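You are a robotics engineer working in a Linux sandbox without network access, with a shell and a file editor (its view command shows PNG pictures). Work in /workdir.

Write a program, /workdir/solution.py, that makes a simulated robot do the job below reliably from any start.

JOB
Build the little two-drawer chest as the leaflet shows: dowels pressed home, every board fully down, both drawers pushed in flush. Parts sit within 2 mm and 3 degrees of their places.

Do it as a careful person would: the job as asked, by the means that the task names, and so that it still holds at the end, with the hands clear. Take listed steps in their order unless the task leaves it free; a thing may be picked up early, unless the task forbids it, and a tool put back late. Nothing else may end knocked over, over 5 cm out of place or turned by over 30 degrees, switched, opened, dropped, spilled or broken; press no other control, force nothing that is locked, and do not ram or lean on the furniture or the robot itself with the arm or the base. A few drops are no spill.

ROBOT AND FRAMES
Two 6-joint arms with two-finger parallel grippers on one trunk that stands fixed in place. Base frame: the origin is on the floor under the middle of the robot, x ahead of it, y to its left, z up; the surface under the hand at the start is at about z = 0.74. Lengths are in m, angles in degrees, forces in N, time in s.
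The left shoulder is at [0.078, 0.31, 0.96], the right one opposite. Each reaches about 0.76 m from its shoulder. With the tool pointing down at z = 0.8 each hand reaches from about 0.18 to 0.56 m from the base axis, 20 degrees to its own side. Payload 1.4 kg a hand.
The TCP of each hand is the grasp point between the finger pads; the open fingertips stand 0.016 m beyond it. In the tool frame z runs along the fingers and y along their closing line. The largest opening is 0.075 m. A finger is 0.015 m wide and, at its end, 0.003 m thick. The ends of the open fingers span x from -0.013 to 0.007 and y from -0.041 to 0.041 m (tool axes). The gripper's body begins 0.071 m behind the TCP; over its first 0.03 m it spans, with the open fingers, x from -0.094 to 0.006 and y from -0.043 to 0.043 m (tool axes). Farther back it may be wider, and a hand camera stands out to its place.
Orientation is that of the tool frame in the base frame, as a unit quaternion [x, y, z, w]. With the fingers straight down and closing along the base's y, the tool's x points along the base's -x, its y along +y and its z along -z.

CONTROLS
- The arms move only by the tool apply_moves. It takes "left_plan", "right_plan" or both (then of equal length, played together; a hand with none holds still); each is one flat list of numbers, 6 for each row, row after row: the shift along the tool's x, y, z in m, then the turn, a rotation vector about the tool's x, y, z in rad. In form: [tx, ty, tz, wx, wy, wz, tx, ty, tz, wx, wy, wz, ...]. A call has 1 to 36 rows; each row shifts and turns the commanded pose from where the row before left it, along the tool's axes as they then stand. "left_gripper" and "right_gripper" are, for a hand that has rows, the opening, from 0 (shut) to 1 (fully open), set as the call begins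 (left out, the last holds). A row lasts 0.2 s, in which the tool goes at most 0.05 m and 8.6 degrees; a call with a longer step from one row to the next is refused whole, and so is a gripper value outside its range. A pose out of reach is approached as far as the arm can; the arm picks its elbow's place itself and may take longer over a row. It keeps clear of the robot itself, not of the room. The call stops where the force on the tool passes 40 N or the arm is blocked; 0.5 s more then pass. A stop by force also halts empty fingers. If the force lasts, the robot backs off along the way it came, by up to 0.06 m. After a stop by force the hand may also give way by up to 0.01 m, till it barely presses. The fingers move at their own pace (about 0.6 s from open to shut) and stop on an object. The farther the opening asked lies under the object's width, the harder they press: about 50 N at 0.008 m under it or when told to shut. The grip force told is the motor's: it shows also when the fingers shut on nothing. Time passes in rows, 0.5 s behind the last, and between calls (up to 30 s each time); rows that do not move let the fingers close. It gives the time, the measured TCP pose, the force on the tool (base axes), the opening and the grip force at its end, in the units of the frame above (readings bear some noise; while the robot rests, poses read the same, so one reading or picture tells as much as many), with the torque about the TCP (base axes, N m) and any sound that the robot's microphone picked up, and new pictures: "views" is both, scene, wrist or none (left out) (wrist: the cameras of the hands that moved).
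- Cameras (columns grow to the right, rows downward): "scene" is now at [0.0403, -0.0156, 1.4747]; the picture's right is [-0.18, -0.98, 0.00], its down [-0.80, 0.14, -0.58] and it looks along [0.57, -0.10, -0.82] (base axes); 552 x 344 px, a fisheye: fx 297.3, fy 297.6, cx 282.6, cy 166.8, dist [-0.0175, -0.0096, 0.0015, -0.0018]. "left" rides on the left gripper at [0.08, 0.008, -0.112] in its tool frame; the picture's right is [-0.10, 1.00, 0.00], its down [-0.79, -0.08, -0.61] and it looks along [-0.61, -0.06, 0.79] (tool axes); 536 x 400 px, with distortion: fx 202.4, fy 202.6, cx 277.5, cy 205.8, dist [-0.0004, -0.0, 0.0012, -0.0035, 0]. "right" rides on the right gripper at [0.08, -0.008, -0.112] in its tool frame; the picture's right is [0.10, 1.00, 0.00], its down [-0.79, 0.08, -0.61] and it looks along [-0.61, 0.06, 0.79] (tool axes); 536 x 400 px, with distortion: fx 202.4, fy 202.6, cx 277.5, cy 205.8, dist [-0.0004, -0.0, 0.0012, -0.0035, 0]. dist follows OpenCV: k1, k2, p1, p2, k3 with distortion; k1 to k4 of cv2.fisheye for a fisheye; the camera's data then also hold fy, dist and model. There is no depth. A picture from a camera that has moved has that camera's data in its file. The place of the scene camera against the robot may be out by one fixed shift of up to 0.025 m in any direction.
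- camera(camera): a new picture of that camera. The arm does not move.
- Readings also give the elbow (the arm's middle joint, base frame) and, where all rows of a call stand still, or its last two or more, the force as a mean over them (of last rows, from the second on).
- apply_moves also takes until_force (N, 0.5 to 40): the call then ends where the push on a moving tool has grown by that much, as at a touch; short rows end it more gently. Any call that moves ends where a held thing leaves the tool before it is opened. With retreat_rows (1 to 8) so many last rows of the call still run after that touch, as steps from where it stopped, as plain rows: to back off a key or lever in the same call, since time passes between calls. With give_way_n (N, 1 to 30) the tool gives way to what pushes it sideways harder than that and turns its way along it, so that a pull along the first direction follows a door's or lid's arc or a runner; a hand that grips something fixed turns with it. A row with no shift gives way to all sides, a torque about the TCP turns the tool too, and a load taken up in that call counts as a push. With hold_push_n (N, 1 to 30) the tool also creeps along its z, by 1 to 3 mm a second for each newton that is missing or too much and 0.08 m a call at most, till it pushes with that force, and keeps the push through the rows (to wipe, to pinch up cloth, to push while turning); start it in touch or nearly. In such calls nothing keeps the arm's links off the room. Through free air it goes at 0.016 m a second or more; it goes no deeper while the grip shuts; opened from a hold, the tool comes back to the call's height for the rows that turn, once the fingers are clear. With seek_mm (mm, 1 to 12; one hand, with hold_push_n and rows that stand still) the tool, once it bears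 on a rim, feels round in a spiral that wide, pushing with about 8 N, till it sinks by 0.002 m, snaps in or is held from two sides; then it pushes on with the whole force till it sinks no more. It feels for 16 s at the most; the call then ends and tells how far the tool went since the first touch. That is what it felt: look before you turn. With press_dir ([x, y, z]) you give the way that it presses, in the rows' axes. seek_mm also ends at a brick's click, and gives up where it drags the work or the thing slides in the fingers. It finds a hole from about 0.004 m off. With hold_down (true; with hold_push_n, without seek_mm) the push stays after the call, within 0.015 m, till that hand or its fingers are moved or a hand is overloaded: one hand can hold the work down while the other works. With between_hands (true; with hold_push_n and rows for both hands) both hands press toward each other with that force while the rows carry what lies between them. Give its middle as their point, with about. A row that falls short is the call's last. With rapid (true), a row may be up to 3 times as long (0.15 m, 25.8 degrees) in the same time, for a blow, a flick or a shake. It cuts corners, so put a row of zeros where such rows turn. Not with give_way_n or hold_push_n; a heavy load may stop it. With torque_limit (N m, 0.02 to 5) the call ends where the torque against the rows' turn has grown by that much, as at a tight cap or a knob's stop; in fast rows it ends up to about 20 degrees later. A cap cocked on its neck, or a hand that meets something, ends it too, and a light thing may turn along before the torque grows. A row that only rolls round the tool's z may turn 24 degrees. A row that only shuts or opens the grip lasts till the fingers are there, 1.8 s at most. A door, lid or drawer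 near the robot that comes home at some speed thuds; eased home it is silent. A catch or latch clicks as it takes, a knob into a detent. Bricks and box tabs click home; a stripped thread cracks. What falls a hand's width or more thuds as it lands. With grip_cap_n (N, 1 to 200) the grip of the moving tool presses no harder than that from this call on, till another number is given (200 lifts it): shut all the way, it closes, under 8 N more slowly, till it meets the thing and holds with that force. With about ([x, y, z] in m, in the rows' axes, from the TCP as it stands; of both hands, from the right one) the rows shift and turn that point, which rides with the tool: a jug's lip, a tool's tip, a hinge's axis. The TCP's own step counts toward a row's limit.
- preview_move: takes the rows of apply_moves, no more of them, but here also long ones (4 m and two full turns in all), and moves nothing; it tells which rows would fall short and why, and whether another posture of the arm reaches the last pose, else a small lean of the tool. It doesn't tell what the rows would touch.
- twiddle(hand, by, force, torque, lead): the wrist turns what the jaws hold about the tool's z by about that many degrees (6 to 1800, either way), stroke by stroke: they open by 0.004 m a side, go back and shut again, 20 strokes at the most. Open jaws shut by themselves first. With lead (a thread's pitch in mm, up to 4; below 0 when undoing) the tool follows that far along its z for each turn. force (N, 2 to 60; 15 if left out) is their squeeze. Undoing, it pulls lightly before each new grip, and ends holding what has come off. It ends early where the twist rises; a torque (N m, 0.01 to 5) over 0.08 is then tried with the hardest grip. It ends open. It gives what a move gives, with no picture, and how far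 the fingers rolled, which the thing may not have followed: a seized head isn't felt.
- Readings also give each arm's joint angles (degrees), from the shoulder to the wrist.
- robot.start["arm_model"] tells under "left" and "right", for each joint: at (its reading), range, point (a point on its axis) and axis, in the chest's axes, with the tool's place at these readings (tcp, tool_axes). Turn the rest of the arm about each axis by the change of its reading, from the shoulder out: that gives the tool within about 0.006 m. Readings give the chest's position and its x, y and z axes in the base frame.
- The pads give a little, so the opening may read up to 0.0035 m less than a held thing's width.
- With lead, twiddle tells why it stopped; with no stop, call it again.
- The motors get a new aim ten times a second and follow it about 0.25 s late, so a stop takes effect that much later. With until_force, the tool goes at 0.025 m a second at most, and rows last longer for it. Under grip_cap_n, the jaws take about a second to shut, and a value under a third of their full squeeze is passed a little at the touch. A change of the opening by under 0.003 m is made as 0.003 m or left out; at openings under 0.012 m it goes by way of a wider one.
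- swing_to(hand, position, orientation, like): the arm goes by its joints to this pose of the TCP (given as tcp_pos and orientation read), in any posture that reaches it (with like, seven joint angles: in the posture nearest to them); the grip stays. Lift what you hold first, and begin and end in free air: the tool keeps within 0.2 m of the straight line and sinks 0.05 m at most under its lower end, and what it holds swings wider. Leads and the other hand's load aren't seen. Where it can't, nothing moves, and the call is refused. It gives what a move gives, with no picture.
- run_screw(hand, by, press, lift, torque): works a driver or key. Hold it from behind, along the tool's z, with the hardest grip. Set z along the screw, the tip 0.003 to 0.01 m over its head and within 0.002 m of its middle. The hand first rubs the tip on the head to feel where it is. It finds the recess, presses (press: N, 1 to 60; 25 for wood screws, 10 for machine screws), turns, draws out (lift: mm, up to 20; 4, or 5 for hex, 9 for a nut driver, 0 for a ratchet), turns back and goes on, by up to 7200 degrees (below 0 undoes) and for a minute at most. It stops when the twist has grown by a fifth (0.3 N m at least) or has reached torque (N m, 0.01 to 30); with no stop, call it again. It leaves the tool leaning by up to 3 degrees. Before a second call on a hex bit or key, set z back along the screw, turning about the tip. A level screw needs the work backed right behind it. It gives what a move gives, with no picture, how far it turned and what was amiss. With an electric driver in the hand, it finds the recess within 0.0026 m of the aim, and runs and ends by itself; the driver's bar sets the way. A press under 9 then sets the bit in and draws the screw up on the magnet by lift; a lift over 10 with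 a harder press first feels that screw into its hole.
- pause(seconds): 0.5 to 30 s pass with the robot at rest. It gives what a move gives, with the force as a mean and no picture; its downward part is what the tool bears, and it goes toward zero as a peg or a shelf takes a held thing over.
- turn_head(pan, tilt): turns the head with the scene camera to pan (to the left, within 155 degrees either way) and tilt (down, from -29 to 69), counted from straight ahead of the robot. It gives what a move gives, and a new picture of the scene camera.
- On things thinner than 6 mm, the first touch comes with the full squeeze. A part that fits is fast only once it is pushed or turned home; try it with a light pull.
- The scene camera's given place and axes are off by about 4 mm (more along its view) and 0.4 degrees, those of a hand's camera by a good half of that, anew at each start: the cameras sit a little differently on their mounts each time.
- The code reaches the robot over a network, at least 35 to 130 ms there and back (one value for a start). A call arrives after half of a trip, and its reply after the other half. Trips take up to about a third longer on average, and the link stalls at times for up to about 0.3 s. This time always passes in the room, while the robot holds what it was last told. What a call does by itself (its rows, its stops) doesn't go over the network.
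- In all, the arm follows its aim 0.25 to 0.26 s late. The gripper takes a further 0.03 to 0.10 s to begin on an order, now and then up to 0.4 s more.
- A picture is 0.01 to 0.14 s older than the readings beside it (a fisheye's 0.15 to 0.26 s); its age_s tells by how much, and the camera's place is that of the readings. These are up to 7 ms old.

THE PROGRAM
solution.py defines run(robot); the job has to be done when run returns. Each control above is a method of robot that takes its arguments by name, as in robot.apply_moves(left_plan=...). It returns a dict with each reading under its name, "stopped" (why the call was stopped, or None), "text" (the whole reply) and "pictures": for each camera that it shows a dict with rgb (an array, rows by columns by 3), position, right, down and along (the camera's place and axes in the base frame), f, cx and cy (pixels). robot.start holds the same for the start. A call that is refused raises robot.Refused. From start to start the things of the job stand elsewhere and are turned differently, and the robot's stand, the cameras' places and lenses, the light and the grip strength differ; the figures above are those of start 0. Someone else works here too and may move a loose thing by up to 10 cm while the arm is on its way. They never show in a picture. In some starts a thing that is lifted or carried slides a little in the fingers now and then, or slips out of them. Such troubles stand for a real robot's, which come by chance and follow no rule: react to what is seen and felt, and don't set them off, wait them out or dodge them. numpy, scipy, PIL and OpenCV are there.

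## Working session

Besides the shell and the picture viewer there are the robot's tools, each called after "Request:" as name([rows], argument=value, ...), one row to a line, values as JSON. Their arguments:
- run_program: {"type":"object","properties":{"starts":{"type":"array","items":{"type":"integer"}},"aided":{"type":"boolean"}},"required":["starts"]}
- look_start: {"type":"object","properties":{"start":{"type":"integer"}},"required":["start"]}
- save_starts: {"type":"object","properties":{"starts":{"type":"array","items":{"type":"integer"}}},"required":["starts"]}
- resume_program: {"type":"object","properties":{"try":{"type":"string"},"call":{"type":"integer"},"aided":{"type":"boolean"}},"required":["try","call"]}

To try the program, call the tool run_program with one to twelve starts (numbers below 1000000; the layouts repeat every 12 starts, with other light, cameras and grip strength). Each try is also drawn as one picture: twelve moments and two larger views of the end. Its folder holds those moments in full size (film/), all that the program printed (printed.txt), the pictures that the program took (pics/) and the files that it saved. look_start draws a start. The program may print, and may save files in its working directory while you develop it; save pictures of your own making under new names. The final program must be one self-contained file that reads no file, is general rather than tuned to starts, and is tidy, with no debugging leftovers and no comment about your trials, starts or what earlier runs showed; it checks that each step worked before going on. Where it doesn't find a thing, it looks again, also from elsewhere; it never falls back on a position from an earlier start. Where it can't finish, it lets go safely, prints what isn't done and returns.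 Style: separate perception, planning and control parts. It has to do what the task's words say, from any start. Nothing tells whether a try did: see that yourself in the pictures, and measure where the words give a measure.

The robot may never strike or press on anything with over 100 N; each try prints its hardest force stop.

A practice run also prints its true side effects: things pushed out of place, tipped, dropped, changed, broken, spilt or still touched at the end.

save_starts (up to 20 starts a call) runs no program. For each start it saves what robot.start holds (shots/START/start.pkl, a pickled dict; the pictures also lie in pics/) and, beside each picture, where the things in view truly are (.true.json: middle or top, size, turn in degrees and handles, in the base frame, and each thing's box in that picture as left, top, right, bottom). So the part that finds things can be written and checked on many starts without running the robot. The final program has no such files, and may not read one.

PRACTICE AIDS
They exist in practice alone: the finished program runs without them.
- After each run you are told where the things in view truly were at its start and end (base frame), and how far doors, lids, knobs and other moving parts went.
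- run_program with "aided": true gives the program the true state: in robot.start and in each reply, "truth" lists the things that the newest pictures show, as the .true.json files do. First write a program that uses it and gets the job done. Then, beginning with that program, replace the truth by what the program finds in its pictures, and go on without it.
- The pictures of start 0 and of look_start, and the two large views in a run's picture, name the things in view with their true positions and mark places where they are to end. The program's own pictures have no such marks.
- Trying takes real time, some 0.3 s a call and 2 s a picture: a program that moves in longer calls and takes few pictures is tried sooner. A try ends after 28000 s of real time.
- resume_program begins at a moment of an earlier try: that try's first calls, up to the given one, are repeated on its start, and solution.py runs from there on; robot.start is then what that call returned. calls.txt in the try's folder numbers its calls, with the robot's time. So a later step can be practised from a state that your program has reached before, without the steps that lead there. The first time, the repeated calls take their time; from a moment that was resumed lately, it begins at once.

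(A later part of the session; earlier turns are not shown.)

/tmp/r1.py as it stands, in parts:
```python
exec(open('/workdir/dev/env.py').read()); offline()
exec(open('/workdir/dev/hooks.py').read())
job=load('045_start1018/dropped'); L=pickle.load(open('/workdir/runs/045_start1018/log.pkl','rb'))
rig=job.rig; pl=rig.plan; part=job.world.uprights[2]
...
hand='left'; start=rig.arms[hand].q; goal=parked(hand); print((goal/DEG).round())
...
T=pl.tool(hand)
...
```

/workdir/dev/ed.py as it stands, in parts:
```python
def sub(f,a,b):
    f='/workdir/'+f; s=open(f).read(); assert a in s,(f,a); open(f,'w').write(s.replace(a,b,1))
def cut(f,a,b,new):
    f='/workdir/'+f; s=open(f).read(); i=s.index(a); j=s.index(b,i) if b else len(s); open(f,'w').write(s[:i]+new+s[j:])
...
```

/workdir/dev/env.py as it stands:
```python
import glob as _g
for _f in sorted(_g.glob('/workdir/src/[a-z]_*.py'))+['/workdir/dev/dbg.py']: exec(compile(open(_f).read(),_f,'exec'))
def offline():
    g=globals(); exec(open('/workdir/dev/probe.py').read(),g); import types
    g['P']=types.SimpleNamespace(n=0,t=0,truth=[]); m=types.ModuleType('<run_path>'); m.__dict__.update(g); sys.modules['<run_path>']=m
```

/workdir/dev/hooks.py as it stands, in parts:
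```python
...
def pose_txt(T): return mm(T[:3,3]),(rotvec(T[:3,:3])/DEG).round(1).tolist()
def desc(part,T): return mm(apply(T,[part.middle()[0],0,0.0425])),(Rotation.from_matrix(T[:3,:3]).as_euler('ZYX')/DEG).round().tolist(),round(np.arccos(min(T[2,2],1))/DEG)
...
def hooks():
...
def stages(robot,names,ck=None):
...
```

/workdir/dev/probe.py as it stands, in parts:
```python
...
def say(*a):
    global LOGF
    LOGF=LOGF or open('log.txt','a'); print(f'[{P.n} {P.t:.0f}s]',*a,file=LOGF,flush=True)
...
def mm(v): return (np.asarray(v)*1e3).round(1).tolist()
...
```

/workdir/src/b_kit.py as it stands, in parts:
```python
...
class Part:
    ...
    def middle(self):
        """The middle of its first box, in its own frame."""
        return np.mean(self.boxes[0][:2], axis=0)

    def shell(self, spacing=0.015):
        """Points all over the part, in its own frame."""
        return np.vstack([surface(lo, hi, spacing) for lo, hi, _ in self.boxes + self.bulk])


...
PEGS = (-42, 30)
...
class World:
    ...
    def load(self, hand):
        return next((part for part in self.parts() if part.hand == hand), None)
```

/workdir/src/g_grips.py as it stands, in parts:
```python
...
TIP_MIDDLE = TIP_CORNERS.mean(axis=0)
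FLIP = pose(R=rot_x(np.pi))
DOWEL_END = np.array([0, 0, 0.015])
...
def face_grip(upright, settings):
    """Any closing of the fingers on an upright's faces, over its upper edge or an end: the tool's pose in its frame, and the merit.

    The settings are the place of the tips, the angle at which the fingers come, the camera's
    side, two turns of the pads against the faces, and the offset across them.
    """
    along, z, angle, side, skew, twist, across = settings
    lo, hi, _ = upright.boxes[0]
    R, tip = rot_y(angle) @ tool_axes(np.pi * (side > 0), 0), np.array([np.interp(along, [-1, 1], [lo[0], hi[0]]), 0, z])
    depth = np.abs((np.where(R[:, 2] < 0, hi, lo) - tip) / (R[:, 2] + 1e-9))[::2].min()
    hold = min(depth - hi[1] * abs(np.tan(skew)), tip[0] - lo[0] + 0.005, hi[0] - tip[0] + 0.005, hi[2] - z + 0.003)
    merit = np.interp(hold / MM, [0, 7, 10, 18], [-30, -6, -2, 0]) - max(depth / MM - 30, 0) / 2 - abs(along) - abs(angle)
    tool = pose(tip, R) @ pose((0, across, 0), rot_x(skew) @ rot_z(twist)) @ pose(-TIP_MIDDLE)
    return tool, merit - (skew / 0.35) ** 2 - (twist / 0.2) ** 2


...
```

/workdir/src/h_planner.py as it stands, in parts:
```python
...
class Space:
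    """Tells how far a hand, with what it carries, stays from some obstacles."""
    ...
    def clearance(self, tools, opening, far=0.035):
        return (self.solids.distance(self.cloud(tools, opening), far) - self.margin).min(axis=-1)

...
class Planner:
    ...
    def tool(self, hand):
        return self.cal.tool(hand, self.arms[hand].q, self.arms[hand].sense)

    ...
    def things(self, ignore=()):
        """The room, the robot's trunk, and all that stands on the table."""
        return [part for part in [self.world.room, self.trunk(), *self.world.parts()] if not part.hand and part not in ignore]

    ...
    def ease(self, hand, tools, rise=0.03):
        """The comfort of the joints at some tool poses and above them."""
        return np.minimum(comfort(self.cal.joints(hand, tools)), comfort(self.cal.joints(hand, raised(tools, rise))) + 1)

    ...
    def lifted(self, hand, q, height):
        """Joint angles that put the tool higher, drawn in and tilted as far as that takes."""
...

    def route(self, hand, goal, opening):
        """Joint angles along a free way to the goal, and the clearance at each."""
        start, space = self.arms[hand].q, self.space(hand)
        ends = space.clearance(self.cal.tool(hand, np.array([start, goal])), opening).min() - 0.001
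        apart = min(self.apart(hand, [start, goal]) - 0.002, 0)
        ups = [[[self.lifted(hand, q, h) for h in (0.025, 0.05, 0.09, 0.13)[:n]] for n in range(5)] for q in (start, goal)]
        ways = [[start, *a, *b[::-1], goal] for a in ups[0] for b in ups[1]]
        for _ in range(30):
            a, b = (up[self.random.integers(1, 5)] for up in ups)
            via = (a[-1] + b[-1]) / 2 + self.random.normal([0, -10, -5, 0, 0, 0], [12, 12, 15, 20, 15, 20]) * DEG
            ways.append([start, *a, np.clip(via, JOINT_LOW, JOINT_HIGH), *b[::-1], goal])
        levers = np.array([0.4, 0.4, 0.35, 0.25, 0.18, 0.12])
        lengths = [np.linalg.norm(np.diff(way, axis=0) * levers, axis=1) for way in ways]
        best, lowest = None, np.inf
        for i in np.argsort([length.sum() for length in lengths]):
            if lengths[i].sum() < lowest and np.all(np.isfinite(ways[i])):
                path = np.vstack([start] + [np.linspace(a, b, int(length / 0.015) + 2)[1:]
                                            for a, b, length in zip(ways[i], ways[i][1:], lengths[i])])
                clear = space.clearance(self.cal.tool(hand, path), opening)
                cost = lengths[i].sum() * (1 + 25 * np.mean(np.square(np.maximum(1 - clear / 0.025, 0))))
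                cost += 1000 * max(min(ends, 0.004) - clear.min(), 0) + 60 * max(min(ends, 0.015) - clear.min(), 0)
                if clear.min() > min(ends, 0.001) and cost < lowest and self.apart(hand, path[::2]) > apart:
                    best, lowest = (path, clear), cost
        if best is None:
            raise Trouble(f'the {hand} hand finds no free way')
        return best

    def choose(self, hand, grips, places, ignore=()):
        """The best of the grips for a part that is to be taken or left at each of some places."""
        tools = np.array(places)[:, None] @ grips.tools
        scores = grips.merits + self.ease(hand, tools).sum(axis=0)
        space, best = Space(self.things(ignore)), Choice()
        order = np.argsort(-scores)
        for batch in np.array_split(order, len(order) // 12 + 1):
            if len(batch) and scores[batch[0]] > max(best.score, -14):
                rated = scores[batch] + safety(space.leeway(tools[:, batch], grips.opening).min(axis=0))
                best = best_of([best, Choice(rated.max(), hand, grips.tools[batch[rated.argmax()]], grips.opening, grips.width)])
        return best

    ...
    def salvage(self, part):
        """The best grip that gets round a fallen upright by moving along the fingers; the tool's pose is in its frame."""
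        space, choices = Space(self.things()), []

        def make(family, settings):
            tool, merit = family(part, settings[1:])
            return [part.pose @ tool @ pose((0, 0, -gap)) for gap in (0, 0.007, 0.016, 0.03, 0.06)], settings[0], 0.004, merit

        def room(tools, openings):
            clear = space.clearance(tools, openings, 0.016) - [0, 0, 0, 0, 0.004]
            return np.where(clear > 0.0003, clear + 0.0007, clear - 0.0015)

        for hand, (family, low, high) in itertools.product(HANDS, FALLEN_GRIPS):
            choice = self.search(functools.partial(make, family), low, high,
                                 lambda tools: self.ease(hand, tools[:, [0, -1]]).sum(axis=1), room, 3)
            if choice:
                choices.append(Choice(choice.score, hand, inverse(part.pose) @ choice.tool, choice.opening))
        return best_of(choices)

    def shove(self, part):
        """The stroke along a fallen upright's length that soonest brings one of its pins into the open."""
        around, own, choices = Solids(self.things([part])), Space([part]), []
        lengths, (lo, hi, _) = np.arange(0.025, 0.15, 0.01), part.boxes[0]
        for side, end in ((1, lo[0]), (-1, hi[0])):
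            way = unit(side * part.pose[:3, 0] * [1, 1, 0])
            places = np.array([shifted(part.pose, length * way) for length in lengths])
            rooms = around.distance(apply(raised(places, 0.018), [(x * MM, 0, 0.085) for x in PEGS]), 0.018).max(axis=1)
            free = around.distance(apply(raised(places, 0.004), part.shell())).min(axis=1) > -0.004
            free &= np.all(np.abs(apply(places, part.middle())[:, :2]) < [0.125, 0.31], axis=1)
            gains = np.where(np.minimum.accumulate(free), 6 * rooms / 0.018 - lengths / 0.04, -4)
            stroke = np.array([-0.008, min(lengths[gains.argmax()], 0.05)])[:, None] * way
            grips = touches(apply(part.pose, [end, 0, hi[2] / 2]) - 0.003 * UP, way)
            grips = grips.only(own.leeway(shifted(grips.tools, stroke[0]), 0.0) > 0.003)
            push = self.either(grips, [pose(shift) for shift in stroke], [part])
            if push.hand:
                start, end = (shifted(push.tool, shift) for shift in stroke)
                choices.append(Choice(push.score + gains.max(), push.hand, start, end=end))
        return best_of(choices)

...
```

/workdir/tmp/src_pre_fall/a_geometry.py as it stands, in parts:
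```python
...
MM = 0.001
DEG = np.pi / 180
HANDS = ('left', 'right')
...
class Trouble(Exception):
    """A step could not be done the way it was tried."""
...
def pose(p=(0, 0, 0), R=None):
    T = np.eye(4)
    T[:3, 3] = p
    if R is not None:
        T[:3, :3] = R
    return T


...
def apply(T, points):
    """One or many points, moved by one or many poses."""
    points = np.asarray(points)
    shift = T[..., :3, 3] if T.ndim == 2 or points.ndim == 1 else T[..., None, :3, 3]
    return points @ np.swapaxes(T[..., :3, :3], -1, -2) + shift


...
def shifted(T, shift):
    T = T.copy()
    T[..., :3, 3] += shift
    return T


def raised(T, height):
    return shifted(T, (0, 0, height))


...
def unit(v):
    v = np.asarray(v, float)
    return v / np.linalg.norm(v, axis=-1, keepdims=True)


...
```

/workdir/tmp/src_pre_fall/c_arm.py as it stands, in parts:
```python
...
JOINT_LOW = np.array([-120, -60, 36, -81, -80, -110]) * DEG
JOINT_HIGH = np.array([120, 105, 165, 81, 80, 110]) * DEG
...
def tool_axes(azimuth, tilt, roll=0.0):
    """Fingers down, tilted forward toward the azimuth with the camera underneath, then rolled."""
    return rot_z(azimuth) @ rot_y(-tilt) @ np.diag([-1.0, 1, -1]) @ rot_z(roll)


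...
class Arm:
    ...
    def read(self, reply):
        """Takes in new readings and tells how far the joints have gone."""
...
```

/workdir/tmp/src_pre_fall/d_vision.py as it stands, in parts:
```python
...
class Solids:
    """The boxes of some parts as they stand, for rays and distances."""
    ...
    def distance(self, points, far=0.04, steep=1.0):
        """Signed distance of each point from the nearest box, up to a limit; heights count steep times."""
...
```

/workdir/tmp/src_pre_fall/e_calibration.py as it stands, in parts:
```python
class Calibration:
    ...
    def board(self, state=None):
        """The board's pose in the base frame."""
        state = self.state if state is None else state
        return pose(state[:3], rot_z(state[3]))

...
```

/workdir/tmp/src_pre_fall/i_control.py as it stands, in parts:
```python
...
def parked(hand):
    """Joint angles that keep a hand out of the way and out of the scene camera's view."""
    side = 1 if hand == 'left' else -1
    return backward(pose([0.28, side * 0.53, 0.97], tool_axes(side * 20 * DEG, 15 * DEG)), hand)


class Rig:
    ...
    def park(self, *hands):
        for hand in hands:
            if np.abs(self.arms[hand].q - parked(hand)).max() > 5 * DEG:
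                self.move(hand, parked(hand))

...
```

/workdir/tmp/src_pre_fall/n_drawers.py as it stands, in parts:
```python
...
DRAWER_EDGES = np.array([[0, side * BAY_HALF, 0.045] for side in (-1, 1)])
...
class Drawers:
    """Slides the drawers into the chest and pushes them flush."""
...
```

```bash
cd /workdir; cat dev/ed.py; cat > /tmp/e1.py <<'E'
exec(open('dev/ed.py').read())
cut(H,'    def route(self, hand, goal, opening):','    def choose(self, hand, grips, places',
'''    def route(self, hand, goal, opening):
        """Joint angles along a free way to the goal, and the clearance at each; only if it must does it begin sideways."""
        start = self.arms[hand].q
        ups = [[[self.lifted(hand, q, h) for h in (0.025, 0.05, 0.09, 0.13)[:n]] for n in range(5)] for q in (start, goal)]
        ways = [[start, *a, *b[::-1], goal] for a in ups[0] for b in ups[1]]
        for _ in range(30):
            a, b = (up[self.random.integers(1, 5)] for up in ups)
            via = (a[-1] + b[-1]) / 2 + self.random.normal([0, -10, -5, 0, 0, 0], [12, 12, 15, 20, 15, 20]) * DEG
            ways.append([start, *a, np.clip(via, JOINT_LOW, JOINT_HIGH), *b[::-1], goal])
        asides = np.clip(self.random.normal(start, 9 * DEG, (100, 6)), JOINT_LOW, JOINT_HIGH)
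        sideways = [[start, aside, *b[::-1], goal] for aside, b in zip(asides, itertools.cycle(ups[1]))]
        best = self.freest(hand, ways, opening) or self.freest(hand, sideways, opening)
        if best is None:
            raise Trouble(f'the {hand} hand finds no free way')
        return best

    def freest(self, hand, ways, opening):
        """Of some ways between the same joint angles, the one that is best by length and clearance; None if none is free."""
        start, goal, space = ways[0][0], ways[0][-1], self.space(hand)
        ends = space.clearance(self.cal.tool(hand, np.array([start, goal])), opening).min() - 0.001
        apart = min(self.apart(hand, [start, goal]) - 0.002, 0)
        levers = np.array([0.4, 0.4, 0.35, 0.25, 0.18, 0.12])
        lengths = [np.linalg.norm(np.diff(way, axis=0) * levers, axis=1) for way in ways]
        best, lowest = None, np.inf
        for i in np.argsort([length.sum() for length in lengths]):
            if lengths[i].sum() < lowest and np.all(np.isfinite(ways[i])):
                path = np.vstack([start] + [np.linspace(a, b, int(length / 0.015) + 2)[1:]
                                            for a, b, length in zip(ways[i], ways[i][1:], lengths[i])])
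                clear = space.clearance(self.cal.tool(hand, path), opening)
                cost = lengths[i].sum() * (1 + 25 * np.mean(np.square(np.maximum(1 - clear / 0.025, 0))))
                cost += 1000 * max(min(ends, 0.004) - clear.min(), 0) + 60 * max(min(ends, 0.015) - clear.min(), 0)
                if clear.min() > min(ends, 0.001) and cost < lowest and self.apart(hand, path[::2]) > apart:
                    best, lowest = (path, clear), cost
        return best

''')
sub(H,'''        """The best grip that gets round a fallen upright by moving along the fingers; the tool's pose is in its frame."""
        space, choices = Space(self.things()), []
''','''        """The best grip that gets round a fallen upright, and nothing else, by moving along the fingers; in its frame."""
        space, others, choices = Space(self.things()), Solids(self.things([part])), []
''')
sub(H,'''            clear = space.clearance(tools, openings, 0.016) - [0, 0, 0, 0, 0.004]
''','''            clear = space.clearance(tools, openings, 0.016) - [0, 0, 0, 0, 0.004]
            enclosed = apply(tools[:, 0], BETWEEN_PADS * np.where([0, 1, 0], openings[..., None], 1))
            clear = np.minimum(clear, 3 * others.distance(enclosed, 0.016).min(axis=1, keepdims=True))
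''')
sub(G,'''FLIP = pose(''','''# Points between the pads; y is a share of the opening.
BETWEEN_PADS = np.array(list(itertools.product((-0.004, 0.004), np.linspace(-0.5, 0.5, 19), (0.014, 0.002, -0.01))))
FLIP = pose(''')
sub(G,'''    """Any closing of the fingers on an upright's faces, over its upper edge or an end: the tool's pose in its frame, and the merit.
''','''    """Any closing of the fingers on an upright's faces, over its upper edge or an end: the pose in its frame, and the merit.
''')
sub(H,'''        """The stroke along a fallen upright's length that soonest brings one of its pins into the open."""
''','''        """The stroke along a fallen upright's length that soonest brings one of its pins into the open, within reach."""
''')
sub(H,'''            rooms = around.distance(apply(raised(places, 0.018), [(x * MM, 0, 0.085) for x in PEGS]), 0.018).max(axis=1)
''','''            pins = apply(raised(places, 0.018), [(x * MM, 0, 0.085) for x in PEGS])
            reach = np.max([self.ease(hand, shifted(pose(R=tool_axes(0, 0)), pins)) for hand in HANDS], axis=0)
            rooms = np.max(6 * around.distance(pins, 0.018) / 0.018 + np.maximum(2 * reach, -6), axis=1)
''')
sub(H,'6 * rooms / 0.018 - lengths / 0.04','rooms - lengths / 0.04')
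E
python3 /tmp/e1.py; grep -n "def shifted" -A6 src/a_geometry.py; grep -n "def apply" -A6 src/a_geometry.py
```

```text
def sub(f,a,b):
    f='/workdir/'+f; s=open(f).read(); assert a in s,(f,a); open(f,'w').write(s.replace(a,b,1))
def cut(f,a,b,new):
    f='/workdir/'+f; s=open(f).read(); i=s.index(a); j=s.index(b,i) if b else len(s); open(f,'w').write(s[:i]+new+s[j:])
import glob as _g
for _f in _g.glob('/workdir/src/[a-z]_*.py'): globals()[_f.split('/')[-1][0].upper()]='src/'+_f.split('/')[-1]
86:def shifted(T, shift):
87-    T = T.copy()
88-    T[..., :3, 3] += shift
89-    return T
90-
91-
92-def raised(T, height):
69:def apply(T, points):
70-    """One or many points, moved by one or many poses."""
71-    points = np.asarray(points)
72-    shift = T[..., :3, 3] if T.ndim == 2 or points.ndim == 1 else T[..., None, :3, 3]
73-    return points @ np.swapaxes(T[..., :3, :3], -1, -2) + shift
74-
75-
```

```bash
cd /workdir; cat > /tmp/e2.py <<'E'
exec(open('dev/ed.py').read())
sub(H,'''            reach = np.max([self.ease(hand, shifted(pose(R=tool_axes(0, 0)), pins)) for hand in HANDS], axis=0)
''','''            tools = np.array([[pose(pin, tool_axes(0, 0)) for pin in pair] for pair in pins])
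            reach = np.max([self.ease(hand, tools) for hand in HANDS], axis=0)
''')
E
python3 /tmp/e2.py; cat > /tmp/r2.py <<'E'
exec(open('/workdir/dev/env.py').read()); offline()
exec(open('/workdir/dev/hooks.py').read())
def setp(part,c,e): 
    R=Rotation.from_euler('ZYX',np.array(e)*DEG).as_matrix(); part.pose=pose(np.array(c)*MM-R@[part.middle()[0],0,0.0425],R); part.lost=False; part.fallen=True
def rep(pl,part):
    t0=time.time(); c=pl.salvage(part); s=pl.shove(part)
    print(desc(part,part.pose),round(time.time()-t0),'shove',s.hand,round(s.score,1),s.hand and (mm(apply(s.tool,TIP_MIDDLE)),mm(apply(s.end,TIP_MIDDLE))))
    if c: T=c.tool; print('    grip',c.hand,round(c.score,1),'open',mm(c.opening),'tip',mm(apply(T,TIP_MIDDLE)),'z',T[:3,2].round(2),'world z',(part.pose@T)[:3,2].round(2))
job=load('045_start1016/dropped'); pl=job.rig.plan; part=job.world.uprights[2]
print([(x,round(float(pl.ease('left',pose((x,0.3,0.04),tool_axes(0,0)))),1)) for x in (-0.17,-0.15,-0.13,-0.1,-0.05,0.05,0.1,0.15,0.18)])
for c,e in (([-18.6,276.1,22],[9,0,-90]),([31,276,22],[5,0,-90]),([80,276,20],[3,5,-90]),([-69,274.8,18.8],[5,-10,-90])): setp(part,c,e); rep(pl,part)
job=load('045_start1019/dropped'); pl=job.rig.plan; part=job.world.uprights[2]
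setp(part,[-20.8,301.4,45.6],[0,0,-38]); rep(pl,part); rep(pl,part)
E
python3 /tmp/r2.py; cat >> /tmp/r1.py <<'E'
for _ in range(4):
    t0=time.time(); p,c=pl.route(hand,goal,0.032); print(len(p),mm(c.min()),round(time.time()-t0,1),(p[:4]/DEG).round().tolist())
E
python3 /tmp/r1.py | tail -4
```

```text
[(-0.17, -0.4), (-0.15, 0.0), (-0.13, 0.0), (-0.1, 0.0), (-0.05, 0.0), (0.05, 0.0), (0.1, 0.0), (0.15, 0.0), (0.18, -inf)]
([-18.6, 276.1, 22.0], [9.0, 0.0, -90.0], 90) 7 shove left -2.9 ([57.6, 283.0, 19.0], [5.3, 274.7, 19.0])
([31.0, 276.0, 22.0], [5.0, 0.0, -90.0], 90) 6 shove left -0.9 ([-44.8, 264.2, 19.0], [13.0, 269.3, 19.0])
([80.0, 276.0, 20.0], [3.0, 5.0, -90.0], 90) 6 shove left 1.1 ([1.2, 266.7, 22.9], [44.2, 269.0, 22.9])
([-69.0, 274.8, 18.8], [5.0, -10.0, -90.0], 90) 6 shove left -2.4 ([9.5, 276.5, 27.5], [-23.4, 273.6, 27.5])
([-20.8, 301.4, 45.6], [0.0, 0.0, -38.0], 38) 7 shove left -0.1 ([-97.9, 298.2, 38.5], [-64.9, 298.2, 38.5])
    grip left -1.8 open 23.8 tip [31.8, -0.1, 79.6] z [ 0.51 -0.04 -0.86] world z [ 0.51 -0.56 -0.66]
([-20.8, 301.4, 45.6], [0.0, 0.0, -38.0], 38) 8 shove left -0.1 ([-97.9, 298.2, 38.5], [-64.9, 298.2, 38.5])
    grip left -1.8 open 24.0 tip [32.0, -0.2, 79.7] z [ 0.53 -0.04 -0.85] world z [ 0.53 -0.56 -0.64]
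62 -13.7 1.6 [[-64.0, 14.0, 114.0, -22.0, -9.0, 32.0], [-63.0, 14.0, 115.0, -22.0, -12.0, 34.0], [-61.0, 14.0, 116.0, -21.0, -14.0, 37.0], [-60.0, 15.0, 117.0, -20.0, -17.0, 39.0]]
66 -13.7 1.5 [[-64.0, 14.0, 114.0, -22.0, -9.0, 32.0], [-64.0, 12.0, 115.0, -22.0, -8.0, 32.0], [-64.0, 10.0, 116.0, -22.0, -7.0, 32.0], [-63.0, 9.0, 117.0, -22.0, -6.0, 31.0]]
63 -13.7 1.6 [[-64.0, 14.0, 114.0, -22.0, -9.0, 32.0], [-64.0, 14.0, 115.0, -21.0, -11.0, 37.0], [-64.0, 13.0, 116.0, -19.0, -13.0, 41.0], [-63.0, 13.0, 116.0, -17.0, -14.0, 45.0]]
67 -13.7 1.6 [[-64.0, 14.0, 114.0, -22.0, -9.0, 32.0], [-64.0, 13.0, 115.0, -23.0, -12.0, 32.0], [-64.0, 12.0, 117.0, -23.0, -15.0, 32.0], [-64.0, 12.0, 118.0, -23.0, -17.0, 31.0]]
```

```bash
cd /workdir; cat >> /tmp/r1.py <<'E'
T=pl.cal.tool(hand,goal); print(pose_txt(T))
for t in pl.things()+[pl.hand('right'),part]: print(t.name,mm(Space([t]).clearance(T,0.032)),end='; ')
print(); print(mm(c))
E
python3 /tmp/r1.py | tail -3; grep -n "def make_trunk" -A12 src/b_kit.py; grep -n "def make_room" -A14 src/b_kit.py
```

```text
([-83.9, 562.6, 218.6], [-25.5, 167.9, -0.4])
room 28.5; trunk -13.7; work board 28.5; chest 28.5; back 28.5; top 28.5; drawer 28.5; drawer 28.5; right hand 28.5; left side 28.5; 
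[12.4, 16.5, 13.3, 10.3, 11.8, 18.5, 19.3, 18.9, 18.6, 28.5, 28.5, 28.5, 28.5, 28.5, 28.5, 28.5, 28.5, 28.5, 28.5, 28.5, 28.5, 28.5, 28.5, 28.5, 28.5, 28.5, 28.5, 28.5, 28.5, 28.5, 28.5, 28.5, 28.5, 28.5, 28.5, 28.5, 28.5, 28.5, 28.5, 28.5, 28.5, 28.5, 28.5, 28.5, 28.5, 28.5, 28.5, 28.5, 28.5, 28.5, 28.5, 28.5, 28.5, 28.5, 28.5, 28.5, 28.5, 28.5, 28.5, 28.5, 28.5, 25.7, 17.9, 10.0, 2.1, -5.8, -13.7]
151:def make_trunk(at):
152-    """The space taken by the robot's trunk and by the mounts of its arms; its frame is the base frame."""
153-    return Part('trunk', edges=False, at=at, bulk=[
154-        (-50, 155, -900, 900, 400, 1400, OTHER), (0, 180, 120, 480, 400, 890, OTHER), (0, 180, -480, -120, 400, 890, OTHER)])
155-
156-
157-class World:
158-    """What is known of the things on the table."""
159-
160-    def __init__(self):
161-        self.room, self.board, self.chest = make_room(), make_board(), Chest()
162-        self.uprights = [make_upright(name) for name in UPRIGHTS]
163-        self.back, self.top = make_back(), make_top()
144:def make_room():
145-    """The table, and the space taken by the leaflets and by things beside the board."""
146-    return Part('room', [(-215, 600, -900, 900, -60, TABLE, GREY)], edges=False, bulk=[
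147-        (265, 600, -900, 900, TABLE, 260, OTHER),
148-        (-215, 270, 395, 900, TABLE, 70, OTHER), (-215, 270, -900, -395, TABLE, 70, OTHER)])
149-
150-
151-def make_trunk(at):
152-    """The space taken by the robot's trunk and by the mounts of its arms; its frame is the base frame."""
153-    return Part('trunk', edges=False, at=at, bulk=[
154-        (-50, 155, -900, 900, 400, 1400, OTHER), (0, 180, 120, 480, 400, 890, OTHER), (0, 180, -480, -120, 400, 890, OTHER)])
155-
156-
157-class World:
158-    """What is known of the things on the table."""
```

```bash
cd /workdir; cat > /tmp/e3.py <<'E'
exec(open('dev/ed.py').read())
sub(I,'pose([0.28, side * 0.53, 0.97]','pose([0.315, side * 0.53, 0.97]')
cut(H,'    def shove(self, part):','            free = around.distance','''    def shove(self, part):
        """The stroke along a fallen upright's length that soonest leaves room for a hand over one of its pins."""
        around, own, choices = Space(self.things([part])), Space([part]), []
        lengths, (lo, hi, _) = np.arange(0.025, 0.15, 0.01), part.boxes[0]
        for side, end in ((1, lo[0]), (-1, hi[0])):
            way = unit(side * part.pose[:3, 0] * [1, 1, 0])
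            places = np.array([shifted(part.pose, length * way) for length in lengths])
            turns = [tool_axes(np.arctan2(way[1], way[0]) + turn * DEG, 0) for turn in (-90, 90)]
            tools = np.array([[pose(pin, R) @ pose(-TIP_MIDDLE) for pin in pins for R in turns]
                              for pins in apply(raised(places, 0.012), [(x * MM, 0, 0.082) for x in PEGS])])
            reach = np.max([self.ease(hand, tools) for hand in HANDS], axis=0)
            rooms = np.max(np.clip(750 * around.clearance(tools, 0.018) + reach, 0, 6), axis=1)
''')
sub(H,"free = around.distance(apply(raised(places, 0.004)","free = around.solids.distance(apply(raised(places, 0.004)")
E
python3 /tmp/e3.py; python3 /tmp/r2.py; python3 /tmp/r1.py | tail -7; python3 /tmp/s6.py 1000 1001 1002 1003 1004 1005 1006 1007 2>&1 | cut -c1-220
```

```text
[(-0.17, -0.4), (-0.15, 0.0), (-0.13, 0.0), (-0.1, 0.0), (-0.05, 0.0), (0.05, 0.0), (0.1, 0.0), (0.15, 0.0), (0.18, -inf)]
([-18.6, 276.1, 22.0], [9.0, 0.0, -90.0], 90) 6 shove left -2.4 ([57.6, 283.0, 19.0], [15.2, 276.2, 19.0])
([31.0, 276.0, 22.0], [5.0, 0.0, -90.0], 90) 6 shove left -3.9 ([110.5, 277.8, 19.0], [52.7, 272.7, 19.0])
([80.0, 276.0, 20.0], [3.0, 5.0, -90.0], 90) 6 shove left -4.6 ([1.2, 266.7, 22.9], [34.2, 268.4, 22.9])
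([-69.0, 274.8, 18.8], [5.0, -10.0, -90.0], 90) 6 shove left -8.4 ([9.5, 276.5, 27.5], [-23.4, 273.6, 27.5])
([-20.8, 301.4, 45.6], [0.0, 0.0, -38.0], 38) 7 shove left -0.1 ([-97.9, 298.2, 38.5], [-64.9, 298.2, 38.5])
    grip left -1.8 open 23.8 tip [31.8, -0.1, 79.6] z [ 0.51 -0.04 -0.86] world z [ 0.51 -0.56 -0.66]
([-20.8, 301.4, 45.6], [0.0, 0.0, -38.0], 38) 7 shove left -0.1 ([-97.9, 298.2, 38.5], [-64.9, 298.2, 38.5])
    grip left -1.8 open 24.0 tip [32.0, -0.2, 79.7] z [ 0.53 -0.04 -0.85] world z [ 0.53 -0.56 -0.64]
66 6.2 1.5 [[-64.0, 14.0, 114.0, -22.0, -9.0, 32.0], [-63.0, 13.0, 115.0, -21.0, -11.0, 30.0], [-62.0, 13.0, 116.0, -21.0, -14.0, 28.0], [-61.0, 12.0, 117.0, -20.0, -16.0, 26.0]]
65 12.4 1.5 [[-64.0, 14.0, 114.0, -22.0, -9.0, 32.0], [-64.0, 12.0, 115.0, -22.0, -8.0, 32.0], [-64.0, 10.0, 116.0, -22.0, -7.0, 32.0], [-63.0, 9.0, 117.0, -22.0, -6.0, 31.0]]
76 9.3 1.5 [[-64.0, 14.0, 114.0, -22.0, -9.0, 32.0], [-63.0, 13.0, 116.0, -21.0, -9.0, 32.0], [-63.0, 13.0, 117.0, -20.0, -10.0, 32.0], [-62.0, 12.0, 119.0, -18.0, -10.0, 32.0]]
66 10.3 1.5 [[-64.0, 14.0, 114.0, -22.0, -9.0, 32.0], [-64.0, 13.0, 115.0, -23.0, -12.0, 32.0], [-64.0, 12.0, 117.0, -23.0, -15.0, 32.0], [-64.0, 12.0, 118.0, -23.0, -17.0, 31.0]]
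([-50.1, 563.9, 218.3], [-25.4, 168.2, 0.2])
room 28.5; trunk 20.8; work board 28.5; chest 28.5; back 28.5; top 28.5; drawer 28.5; drawer 28.5; right hand 28.5; left side 28.5; 
[12.4, 16.5, 13.3, 10.3, 11.8, 18.5, 19.3, 18.9, 18.6, 28.5, 28.5, 28.5, 28.5, 28.5, 28.5, 28.5, 28.5, 28.5, 28.5, 28.5, 28.5, 28.5, 28.5, 28.5, 28.5, 28.5, 28.5, 28.5, 28.5, 28.5, 28.5, 28.5, 28.5, 28.5, 28.5, 28.5, 28.5, 28.5, 28.5, 28.5, 28.5, 28.5, 28.5, 28.5, 28.5, 28.5, 28.5, 28.5, 28.5, 28.5, 28.5, 28.5, 28.5, 28.5, 28.5, 28.5, 28.5, 28.5, 28.5, 28.5, 28.5, 28.5, 28.5, 28.5, 28.3, 20.8]
Traceback (most recent call last):
  File "/tmp/s6.py", line 3, in <module>
    run=f'044_start{st}'; job,part,pics,tr=load(run+'/data'); t0=time.time(); w=job.world; pl=job.rig.plan
                                           ~~~~^^^^^^^^^^^^^
  File "<string>", line 33, in load
FileNotFoundError: [Errno 2] No such file or directory: '/workdir/runs/044_start1000/data.ck'
```

```bash
cd /workdir; ls runs | grep 044 | tr '\n' ' '; cat > /tmp/r3.py <<'E'
exec(open('/tmp/r2.py').read().split("job=load")[0])
job=load('045_start1016/dropped'); pl=job.rig.plan; part=job.world.uprights[2]; print(pl.cal.board()[:2,3])
for x in (-120,-100,-80,-60,60,80,100,120):
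    setp(part,[x,276,20],[3,0,-90]); c=pl.salvage(part)
    around=Space(pl.things([part])); turns=[tool_axes(t*DEG,0) for t in (-90,90)]
    tools=np.array([pose(pin,R)@pose(-TIP_MIDDLE) for pin in apply(raised(part.pose,0.012),[(x*MM,0,0.082) for x in PEGS]) for R in turns])
    print(x,round(c.score,1),c and (part.pose@c.tool)[:3,[0,2]].T.round(1).tolist(),mm(around.clearance(tools,0.018)),pl.ease('left',tools).round(1))
E
python3 /tmp/r3.py
```

```text
044_start1008 044_start1009 044_start1010 044_start1011 044_start1012 044_start1013 044_start1014 044_start1015 044_start1016 044_start1017 044_start1018 044_start1019 [ 0.3516 -0.003 ]
-120 -inf <__main__.Choice object at 0x7f1f5801c3e0> [-26.9, -26.9, -2.3, -1.4] [-1.5 -1.3  0.   0. ]
-100 -inf <__main__.Choice object at 0x7f1f58376450> [-16.1, -15.0, -2.4, -1.5] [-0.7 -0.6  0.   0. ]
-80 -inf <__main__.Choice object at 0x7f1f58164120> [1.5, -1.9, -2.4, -1.5] [-0.1 -0.   0.   0. ]
-60 -inf <__main__.Choice object at 0x7f1f5801bbb0> [1.5, -1.9, -2.5, -1.6] [0. 0. 0. 0.]
60 -inf <__main__.Choice object at 0x7f1f6ef6da50> [1.2, -2.1, -2.3, -1.9] [0. 0. 0. 0.]
80 -inf <__main__.Choice object at 0x7f1f580cc7d0> [1.1, -2.2, -2.3, -1.9] [0. 0. 0. 0.]
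100 -inf <__main__.Choice object at 0x7f1f581224d0> [1.1, -2.2, -2.2, -1.9] [0. 0. 0. 0.]
120 -7.1 [[0.0, -1.0, -0.1], [-0.1, 0.1, -1.0]] [1.0, -2.2, -1.0, -1.0] [0. 0. 0. 0.]
```

```bash
cd /workdir; cat > /tmp/e3.py <<'E'
exec(open('dev/ed.py').read())
cut(H,'    def shove(self, part):','            gains = np.where(np.minimum.accumulate(free)','''    def shove(self, part):
        """The stroke along a fallen upright's length that soonest brings one of its pins into the open, clear of the trunk."""
        around, trunk, own, choices = Solids(self.things([part])), Solids([self.trunk()]), Space([part]), []
        lengths, (lo, hi, _) = np.arange(0.025, 0.2, 0.01), part.boxes[0]
        for side, end in ((1, lo[0]), (-1, hi[0])):
            way = unit(side * part.pose[:3, 0] * [1, 1, 0])
            places = np.array([shifted(part.pose, length * way) for length in lengths])
            pins = apply(raised(places, 0.022), [(x * MM, 0, 0.085) for x in PEGS])
            rooms = np.max(6 * around.distance(pins, 0.028) / 0.028 * (trunk.distance(pins, 0.1) > 0.06), axis=1)
            free = around.distance(apply(raised(places, 0.004), part.shell())).min(axis=1) > -0.004
            free &= np.all(np.abs(apply(places, part.middle())[:, :2]) < [0.14, 0.31], axis=1)
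''')
sub(H,'rooms - lengths / 0.04','rooms - lengths / 0.05')
E
python3 /tmp/e3.py; python3 /tmp/r2.py | tail -n +2;  python3 /tmp/s6.py 1008 1009 1010 1011 1012 1013 1014 1015 1016 1017 1018 1019 2>&1 | cut -c1-200 | grep -v down
```

```text
([-18.6, 276.1, 22.0], [9.0, 0.0, -90.0], 90) 6 shove left -3.7 ([-93.3, 259.1, 19.0], [-36.0, 268.1, 19.0])
([31.0, 276.0, 22.0], [5.0, 0.0, -90.0], 90) 6 shove left -0.6 ([-44.8, 264.2, 19.0], [13.0, 269.3, 19.0])
([80.0, 276.0, 20.0], [3.0, 5.0, -90.0], 90) 6 shove left 1.1 ([1.2, 266.7, 22.9], [54.2, 269.5, 22.9])
([-69.0, 274.8, 18.8], [5.0, -10.0, -90.0], 90) 6 shove left -7.3 ([9.5, 276.5, 27.5], [-23.4, 273.6, 27.5])
([-20.8, 301.4, 45.6], [0.0, 0.0, -38.0], 38) 7 shove left -0.0 ([-97.9, 298.2, 38.5], [-64.9, 298.2, 38.5])
    grip left -1.8 open 23.8 tip [31.8, -0.1, 79.6] z [ 0.51 -0.04 -0.86] world z [ 0.51 -0.56 -0.66]
([-20.8, 301.4, 45.6], [0.0, 0.0, -38.0], 38) 7 shove left -0.0 ([-97.9, 298.2, 38.5], [-64.9, 298.2, 38.5])
    grip left -1.8 open 24.0 tip [32.0, -0.2, 79.7] z [ 0.53 -0.04 -0.85] world z [ 0.53 -0.56 -0.64]
1008 left side ([-31.9, 191.0, 23.1], [-17.0, -0.0, 90.0], 90) 0.94 was ([-31.9, 190.9, 23.1], [-17.0, -0.0, 90.0], 90) 4
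    shove left -1.4 ([-104.2, 217.9, 19.5], [-72.6, 208.5, 19.5], array([ 0.  , -0.5 , -0.87]))
    grip left -5.4 open 14.1 tip [-41.3, -5.0, 81.9] z [ 0.14 -0.99 -0.  ] world z [ 0.14 -0.04 -0.99] clear 0.9 8.6
1009 partition ([-25.3, 181.4, 23.1], [-2.0, 0.0, -90.0], 90) 0.8 was ([-25.3, 181.4, 23.0], [-2.0, 0.0, -90.0], 90) 2
    shove left -2.6 ([-95.7, 178.4, 20.5], [-37.8, 176.7, 20.5], array([ 0.13, -0.48, -0.87]))
1010 right side ([7.2, 261.3, 54.1], [-0.0, -0.0, -18.0], 18) 0.96 was ([7.2, 261.1, 54.4], [-0.0, -0.0, -18.0], 18) 2
    shove left -0.3 ([-71.4, 260.1, 46.0], [-38.4, 259.9, 46.0], array([ 0.3 ,  0.17, -0.94]))
    grip left -2.7 open 24.0 tip [-41.8, -1.0, 77.8] z [-0.03  0.14 -0.99] world z [-0.03 -0.18 -0.98] clear 2.3 5.0
1011 left side ([-28.9, 238.2, 23.1], [-14.0, -0.0, 91.0], 91) 0.87 was ([-28.9, 238.2, 23.1], [-14.0, -0.0, 91.0], 91) 3
    shove left -1.5 ([48.6, 223.9, 20.5], [16.6, 232.0, 20.5], array([ 0.  ,  0.5 , -0.87]))
    grip left -3.3 open 22.3 tip [-41.7, -6.2, 82.8] z [ 0.05 -0.96 -0.26] world z [ 0.11  0.25 -0.96] clear 2.3 8.5
1012 right side ([-6.5, 144.7, 48.7], [-10.0, 5.0, 22.0], 23) 0.88 was ([-6.6, 144.7, 48.5], [-10.0, 5.0, 22.0], 23) 2
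    shove left -0.2 ([-81.2, 159.9, 47.4], [-48.7, 154.1, 47.4], array([ 0.33, -0.09, -0.94]))
    grip left -0.0 open 34.9 tip [-0.0, -1.2, 54.6] z [ 0.   -0.02 -1.  ] world z [-0.02  0.37 -0.93] clear 8.6 8.3
1013 right side ([5.5, 143.9, 48.5], [-12.0, 7.0, 31.0], 31) 0.95 was ([5.5, 143.9, 48.4], [-12.0, 7.0, 31.0], 31) 2
    shove left 0.1 ([-68.0, 162.8, 48.9], [-35.7, 155.7, 48.9], array([ 0.33, -0.09, -0.94]))
    grip left -0.0 open 38.9 tip [0.1, -0.1, 55.5] z [ 0.    0.01 -1.  ] world z [ 0.02  0.53 -0.85] clear 11.2 8.2
1014 right side ([12.9, 253.0, 45.2], [0.0, -0.0, -36.0], 36) 0.89 was ([12.9, 253.1, 45.2], [0.0, -0.0, -36.0], 36) 3
    shove left 1.2 ([-64.2, 249.9, 37.7], [-21.2, 250.0, 37.7], array([ 0.48,  0.13, -0.87]))
    grip left -2.8 open 41.8 tip [60.4, -3.4, 50.4] z [-0.09  0.06 -0.99] world z [-0.08 -0.53 -0.84] clear 3.3 7.6
1015 partition ([-14.3, 205.0, 46.3], [-0.0, -0.0, -34.0], 34) 0.89 was ([-14.2, 205.0, 46.2], [-0.0, -0.0, -34.0], 34) 2
    shove left -1.4 ([-84.7, 202.1, 38.8], [-41.7, 202.1, 38.8], array([ 0.17,  0.04, -0.98]))
    grip left -4.6 open 24.0 tip [-41.5, 4.0, 80.9] z [ 0.09  0.82 -0.57] world z [ 0.1   0.35 -0.93] clear 1.0 7.0
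1016 left side ([-7.6, 279.0, 32.8], [7.0, 2.0, -73.0], 73) 0.76 was ([-7.6, 279.2, 32.7], [7.0, 2.0, -73.0], 73) 3
    shove left -2.3 ([-82.7, 264.5, 31.0], [-25.1, 271.8, 31.0], array([ 0.33,  0.09, -0.94]))
1017 left side ([-14.3, 279.2, 42.4], [0.0, -0.0, 0.0], 0) 0.97 was ([-14.3, 279.2, 42.5], [0.0, -0.0, -0.0], 0) 3
    shove left -2.5 ([67.2, 279.3, 34.4], [34.2, 279.3, 34.4], array([ 0.  , -0.34, -0.94]))
    grip left -0.0 open 29.2 tip [-0.0, -0.4, 46.6] z [ 0.    0.01 -1.  ] world z [ 0.01  0.01 -1.  ] clear 5.6 7.6
1018 left side ([26.3, 285.5, 31.6], [0.0, -0.0, -69.0], 69) 0.86 was ([26.3, 285.5, 31.6], [0.0, -0.0, -69.0], 69) 3
    shove left -0.4 ([-50.8, 280.7, 26.7], [7.2, 280.7, 26.7], array([ 0.48,  0.13, -0.87]))
1019 partition ([19.8, 160.3, 43.4], [-6.0, 15.0, 58.0], 60) 0.94 was ([19.7, 160.4, 43.3], [-6.0, 15.0, 58.0], 60) 2
    shove left 1.5 ([-47.5, 172.0, 53.3], [-14.7, 168.4, 53.3], array([ 0.5 ,  0.  , -0.87]))
    grip right -0.0 open 33.4 tip [-6.7, 4.0, 48.1] z [-0. -0. -1.] world z [-0.04  0.86 -0.51] clear 4.4 8.8
```

```bash
cd /workdir; cat src/n_drawers.py; cat dev/y3.py dev/y6.py dev/mk.sh
```

```text
# ======================================================================================
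# The job: the drawers
# ======================================================================================

CHEST_FRONT, BAY_Y, BAY_HALF = -0.0675, 0.06375, 0.0557
DRAWER_REAR = (0.1165, 0, 0.03)
DRAWER_EDGES = np.array([[0, side * BAY_HALF, 0.045] for side in (-1, 1)])
IN_BAY = spread(3, 0.8, 0.2, 0.1, 0.1, 0.7)


def flush(bay):
    return pose((CHEST_FRONT, bay, PLINTH_TOP * MM))


class Drawers:
    """Slides the drawers into the chest and pushes them flush."""

    def __init__(self, bench):
        self.bench, self.survey, self.rig, self.world, self.plan = bench, bench.survey, bench.rig, bench.world, bench.plan
        self.chest, self.empty, self.bay, self.pushes = self.world.chest, [-BAY_Y, BAY_Y], None, 0
        self.sunken = {}

    def way_in(self, bay):
        """A drawer's places, in the chest's frame, on its way over the rail in front and into a bay.

        It goes in askew, with one corner first, and steps aside until that meets the wall; then the other corner is clear.
        Each row has, in millimetres and degrees: the rear's depth and sidestep, the skew, the front's height and the dip.
        """
        rail, side = (RAILS[1] * MM - self.chest.pose[0, 3] - CHEST_FRONT + DRAWER_REAR[0]) / MM, np.sign(bay)
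        way = [(-11, -3, 5, 30.3, 2.5), (-0.5, -3, 5, 30.3, 2.5), (-0.5, 4.5, 5, 30.3, 2.5), (12, 2, 4.5, 30.3, 2.5),
               (30, 0, 0.5, 29.5, 2.5), (rail + 11, 0, 0, 28, 2.5), (rail + 19, 0, 0, 18.5, 0.5), (85, 0, 0, 17.5, 0)]
        return np.array([pose((CHEST_FRONT + depth * MM, bay + side * aside * MM, z * MM), rot_z(-side * skew * DEG))
                         @ pose((-DRAWER_REAR[0], 0, 0), rot_y(dip * DEG)) for depth, aside, skew, z, dip in way])

    def advance(self):
        """Does the next thing toward one more drawer in its bay."""
        drawers = [drawer for drawer in self.world.drawers if not drawer.home and drawer not in self.sunken]
        drawer = next((drawer for drawer in drawers if drawer.hand or drawer.base), None)
        if drawer is None:
            self.take_next(drawers)
        elif drawer.hand:
            self.slide_in(drawer)
        else:
            self.close(drawer)

    def take_next(self, drawers):
        if not drawers:
            self.survey.relocate()
            raise Trouble('a drawer is missing')
        goals = {bay: self.chest.pose @ self.way_in(bay)[[0, -1]] for bay in self.empty}

        def worth(pair):
            drawer, bay = pair
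            direct = self.plan.either(FRONT_GRIPS, [drawer.pose, *goals[bay]], [drawer]).score
            return max(direct, self.plan.either(DRAWER_GRIPS, [drawer.pose], [drawer]).score / 3 - 5)

        drawer, self.bay = max(itertools.product(drawers, self.empty), key=worth)
        self.bench.fetch(drawer, FRONT_GRIPS, goals[self.bay], DRAWER_GRIPS, drawer_places(0.03, np.arange(-90, 91, 30) * DEG))

    def depth(self, drawer):
        return (inverse(self.chest.pose) @ drawer.pose)[0, 3]

    def lead(self, drawer, place):
        """Moves a held drawer toward a place, and tells how far it stays behind."""
        self.rig.glide(drawer.hand, self.chest.pose @ place @ inverse(drawer.grip), 0.004, point=apply(drawer.grip, DRAWER_REAR))
        return place[0, 3] - self.depth(drawer)

    def back_out(self, drawer, way):
        """Takes a held drawer back along its way in, if it is on that way."""
        if np.linalg.norm((inverse(self.chest.pose) @ drawer.pose - flush(self.bay))[1:3, 3]) < 0.025:
            for place in [*way[::-1], shifted(way[0], (-0.015, 0, 0))]:
                if place[0, 3] < self.depth(drawer) - 0.002:
                    self.lead(drawer, place)
            self.chest.stir(1.5)

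    def slide_in(self, drawer):
        hand, chest, way = drawer.hand, self.chest, self.way_in(self.bay)
        self.back_out(drawer, way)
        self.bench.bring(drawer, chest.pose @ shifted(way[0], (-0.008, 0, 0.02)))
        self.survey.watch(drawer, chest.pose @ way[[0, -1]])
        self.bench.hover(drawer, chest, way[0], DRAWER_REAR, chest.pose[:3, 0], 0.001, 0.6 * DEG)
        self.rig.park(other(hand))
        for index, place in enumerate(way[1:]):
            if not any(self.lead(drawer, place) < lag for lag in (0.003, 0.005, 0.008)[:2 + (index > 2)]):
                raise Trouble('the drawer has caught on its way in')
        self.rig.relax(hand)
        self.rig.release(hand, self.rig.arms[hand].width + 0.008)
        drawer.base, drawer.pose = chest, chest.pose @ pose((self.depth(drawer), self.bay, PLINTH_TOP * MM))
        drawer.doubt(IN_BAY)
        self.rig.rise(hand, 0.045)
        self.rig.look(hand)

    def close(self, drawer):
        """Measures how far a drawer stands out of its bay, and pushes it unless it is flush.

        One that has gone in too far is left for later, and is drawn out again then.
        """
        self.bay = self.sunken.get(drawer, self.bay)
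        if not any(self.survey.inspect(drawer) for _ in range(3)):
            drawer.base, drawer.lost = None, True
            raise Trouble('the drawer does not show in its bay')
        proud = CHEST_FRONT - apply(inverse(self.chest.pose) @ drawer.pose, DRAWER_EDGES)[:, 0]
        if proud.mean() > (0.0009 if self.pushes < 2 else 0.0014):
            self.pushes += 1
            return self.push(drawer, proud)
        if proud.mean() > -0.0012:
            self.chest.join(drawer, flush(self.bay))
        elif drawer in self.sunken:
            return self.pull(drawer)
        else:
            self.sunken[drawer] = self.bay
        self.empty, self.pushes = [bay for bay in self.empty if bay != self.bay], 0
        return None

    def push(self, drawer, proud):
        """Pushes on the drawer's edge that stands out most, until the fingers meet the board beside it."""
        chest, out = self.chest, proud.max()
        places = [chest.pose @ pose((-gap, 0, 0)) for gap in (0.008, out + 0.01)]
        choices = [self.plan.either(front_touches(point), places, [drawer]) for point in apply(flush(self.bay), DRAWER_EDGES)]
        choice = choices[np.argmax([choice.score for choice in choices] + 2000 * proud)]
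        if not choice:
            raise Trouble('no hand can push the drawer')
        hand, ahead = choice.hand, chest.pose[:3, 0]
        self.rig.go(hand, chest.pose @ shifted(choice.tool, (-out - 0.015, 0, 0.01)), 0.0)
        self.bench.line_up(hand, lambda: chest.pose @ choice.tool, out + 0.008, way=-ahead, within=0.0012)
        tool = chest.pose @ choice.tool
        if out > 0.008:
            self.rig.glide(hand, shifted(tool, -0.005 * ahead), 0.004)
            self.rig.settle(hand, shifted(tool, -0.004 * ahead), within=0.0012, tries=2, way=ahead)
        self.rig.glide(hand, tool, 0.002, force=3 * ahead)
        self.rig.relax(hand)
        self.rig.glide(hand, shifted(tool, (-0.025, 0, 0.02)))
        drawer.pose = chest.pose @ flush(self.bay)
        drawer.doubt(IN_BAY)
        chest.stir(1)

    def pull(self, drawer):
        """Draws a drawer that has gone in too far out again by its knob."""
        choice = self.plan.either(KNOB_GRIPS, [drawer.pose, shifted(drawer.pose, (-0.012, 0, 0))], [drawer])
        if not choice:
            raise Trouble('no hand can pull the drawer')
        hand, back = choice.hand, -0.012 * self.chest.pose[:3, 0]
        self.rig.go(hand, raised(drawer.pose @ choice.tool, 0.035), choice.opening)
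        self.bench.line_up(hand, lambda: drawer.pose @ choice.tool, 0.02, within=0.0012)
        self.rig.glide(hand, drawer.pose @ choice.tool)
        self.bench.grip(hand, choice.width)
        self.rig.glide(hand, shifted(drawer.pose @ choice.tool, back), 0.003)
        self.rig.relax(hand)
        self.rig.release(hand, choice.opening)
        drawer.pose = shifted(drawer.pose, back)
        drawer.doubt(IN_BAY)
        self.rig.rise(hand, 0.035)
def run(robot): stages(robot,['set_dowels','stand_uprights','fit_back','put_top_on','slide_drawers_in','put_board_back',lambda j:j.rig.park(*HANDS)])
_mount=Carcass.mount
def mount(s,part,place,pegs):
    if not hasattr(part,'spoilt'):
        part.spoilt=1; a=np.random.default_rng(P.n).uniform(0,6.28); off=0.003*rot_z(a)[:,0]; say('== spoil',mm(off))
        s.bench.bring(part,s.chest.pose@raised(place,pegs+0.02)); s.bench.hover(part,s.chest,raised(shifted(place,off),pegs+0.0025))
        s.lower(part,shifted(place,1.7*off),pegs-0.008,0.002); s.rig.relax(part.hand); s.rig.rise(part.hand,0.012)
        say('== tilts',[min(t['tilt'],180-t['tilt']) for t in P.truth if t['name']=='fluted dowel'])
    return _mount(s,part,place,pegs)
Carcass.mount=mount
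import os
def run(robot):
    t=robot.start['t']; ck=min(('034_start122','034_start124','034_start117','034_start119'),key=lambda r:abs(pickle.load(open(f'/workdir/runs/{r}/log.pkl','rb'))[pickle_n(r)][2]['t']-t))
    stages(robot,['stand_uprights','fit_back','put_top_on'],ck=ck+'/set_dowels')
def pickle_n(r): return int([l for l in open(f'/workdir/runs/{r}/log.txt') if 'checkpoint set_dowels' in l][0][1:].split()[0])
#!/bin/bash
# usage: mk.sh files... : dev build of solution.py
cd /workdir; cat src/[a-z]_*.py dev/dbg.py dev/probe.py dev/hooks.py "$@" > solution.py; python3 -m py_compile solution.py
```

```bash
cd /workdir; cat > dev/y9.py <<'E'
def seed_of(robot): return int(abs(robot.start['pictures']['scene']['f'])*1e4)%100000+int(robot.start['pictures']['left']['rgb'].sum())%1000
_push=Drawers.push
def push(s,drawer,proud):
    global DRAWER_EDGES
    k=seed_of(P.robot)%4
    if not hasattr(s,'spoilt') and k==len(s.empty):
        s.spoilt=1; kept=DRAWER_EDGES; DRAWER_EDGES=kept*[1,0.6,1]+[0.004,0,0]; say('== spoil'); print('SPOIL',end='; ')
        try: return _push(s,drawer,proud)
        finally: DRAWER_EDGES=kept
    return _push(s,drawer,proud)
Drawers.push=push
def run(robot): stages(robot,['set_dowels','stand_uprights','fit_back','put_top_on','slide_drawers_in','put_board_back',lambda j:j.rig.park(*HANDS)])
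E
dev/mk.sh dev/y3.py; time python3 dev/mock.py 0 5 2>&1 | tail -12 | cut -c1-250; dev/mk.sh dev/y9.py; awk 'length>130{print FILENAME": "FNR}' src/*.py
```

```text
layout 0: set_dowels 762 1268; stand_uprights 949 1573; fit_back 1013 1687; put_top_on 1065 1773; slide_drawers_in 1257 2102; put_board_back 1296 2170; <lambda> 1298 2177; calls 1298 t 2177.200000000006 cpu 74
layout 5: set_dowels 668 1079; stand_uprights 861 1396; fit_back 925 1510; put_top_on 978 1598; slide_drawers_in 1165 1922; put_board_back 1202 1987; <lambda> 1204 1994; calls 1204 t 1994.2000000000012 cpu 49
real	1m57.443s
user	2m3.432s
sys	0m0.673s
```

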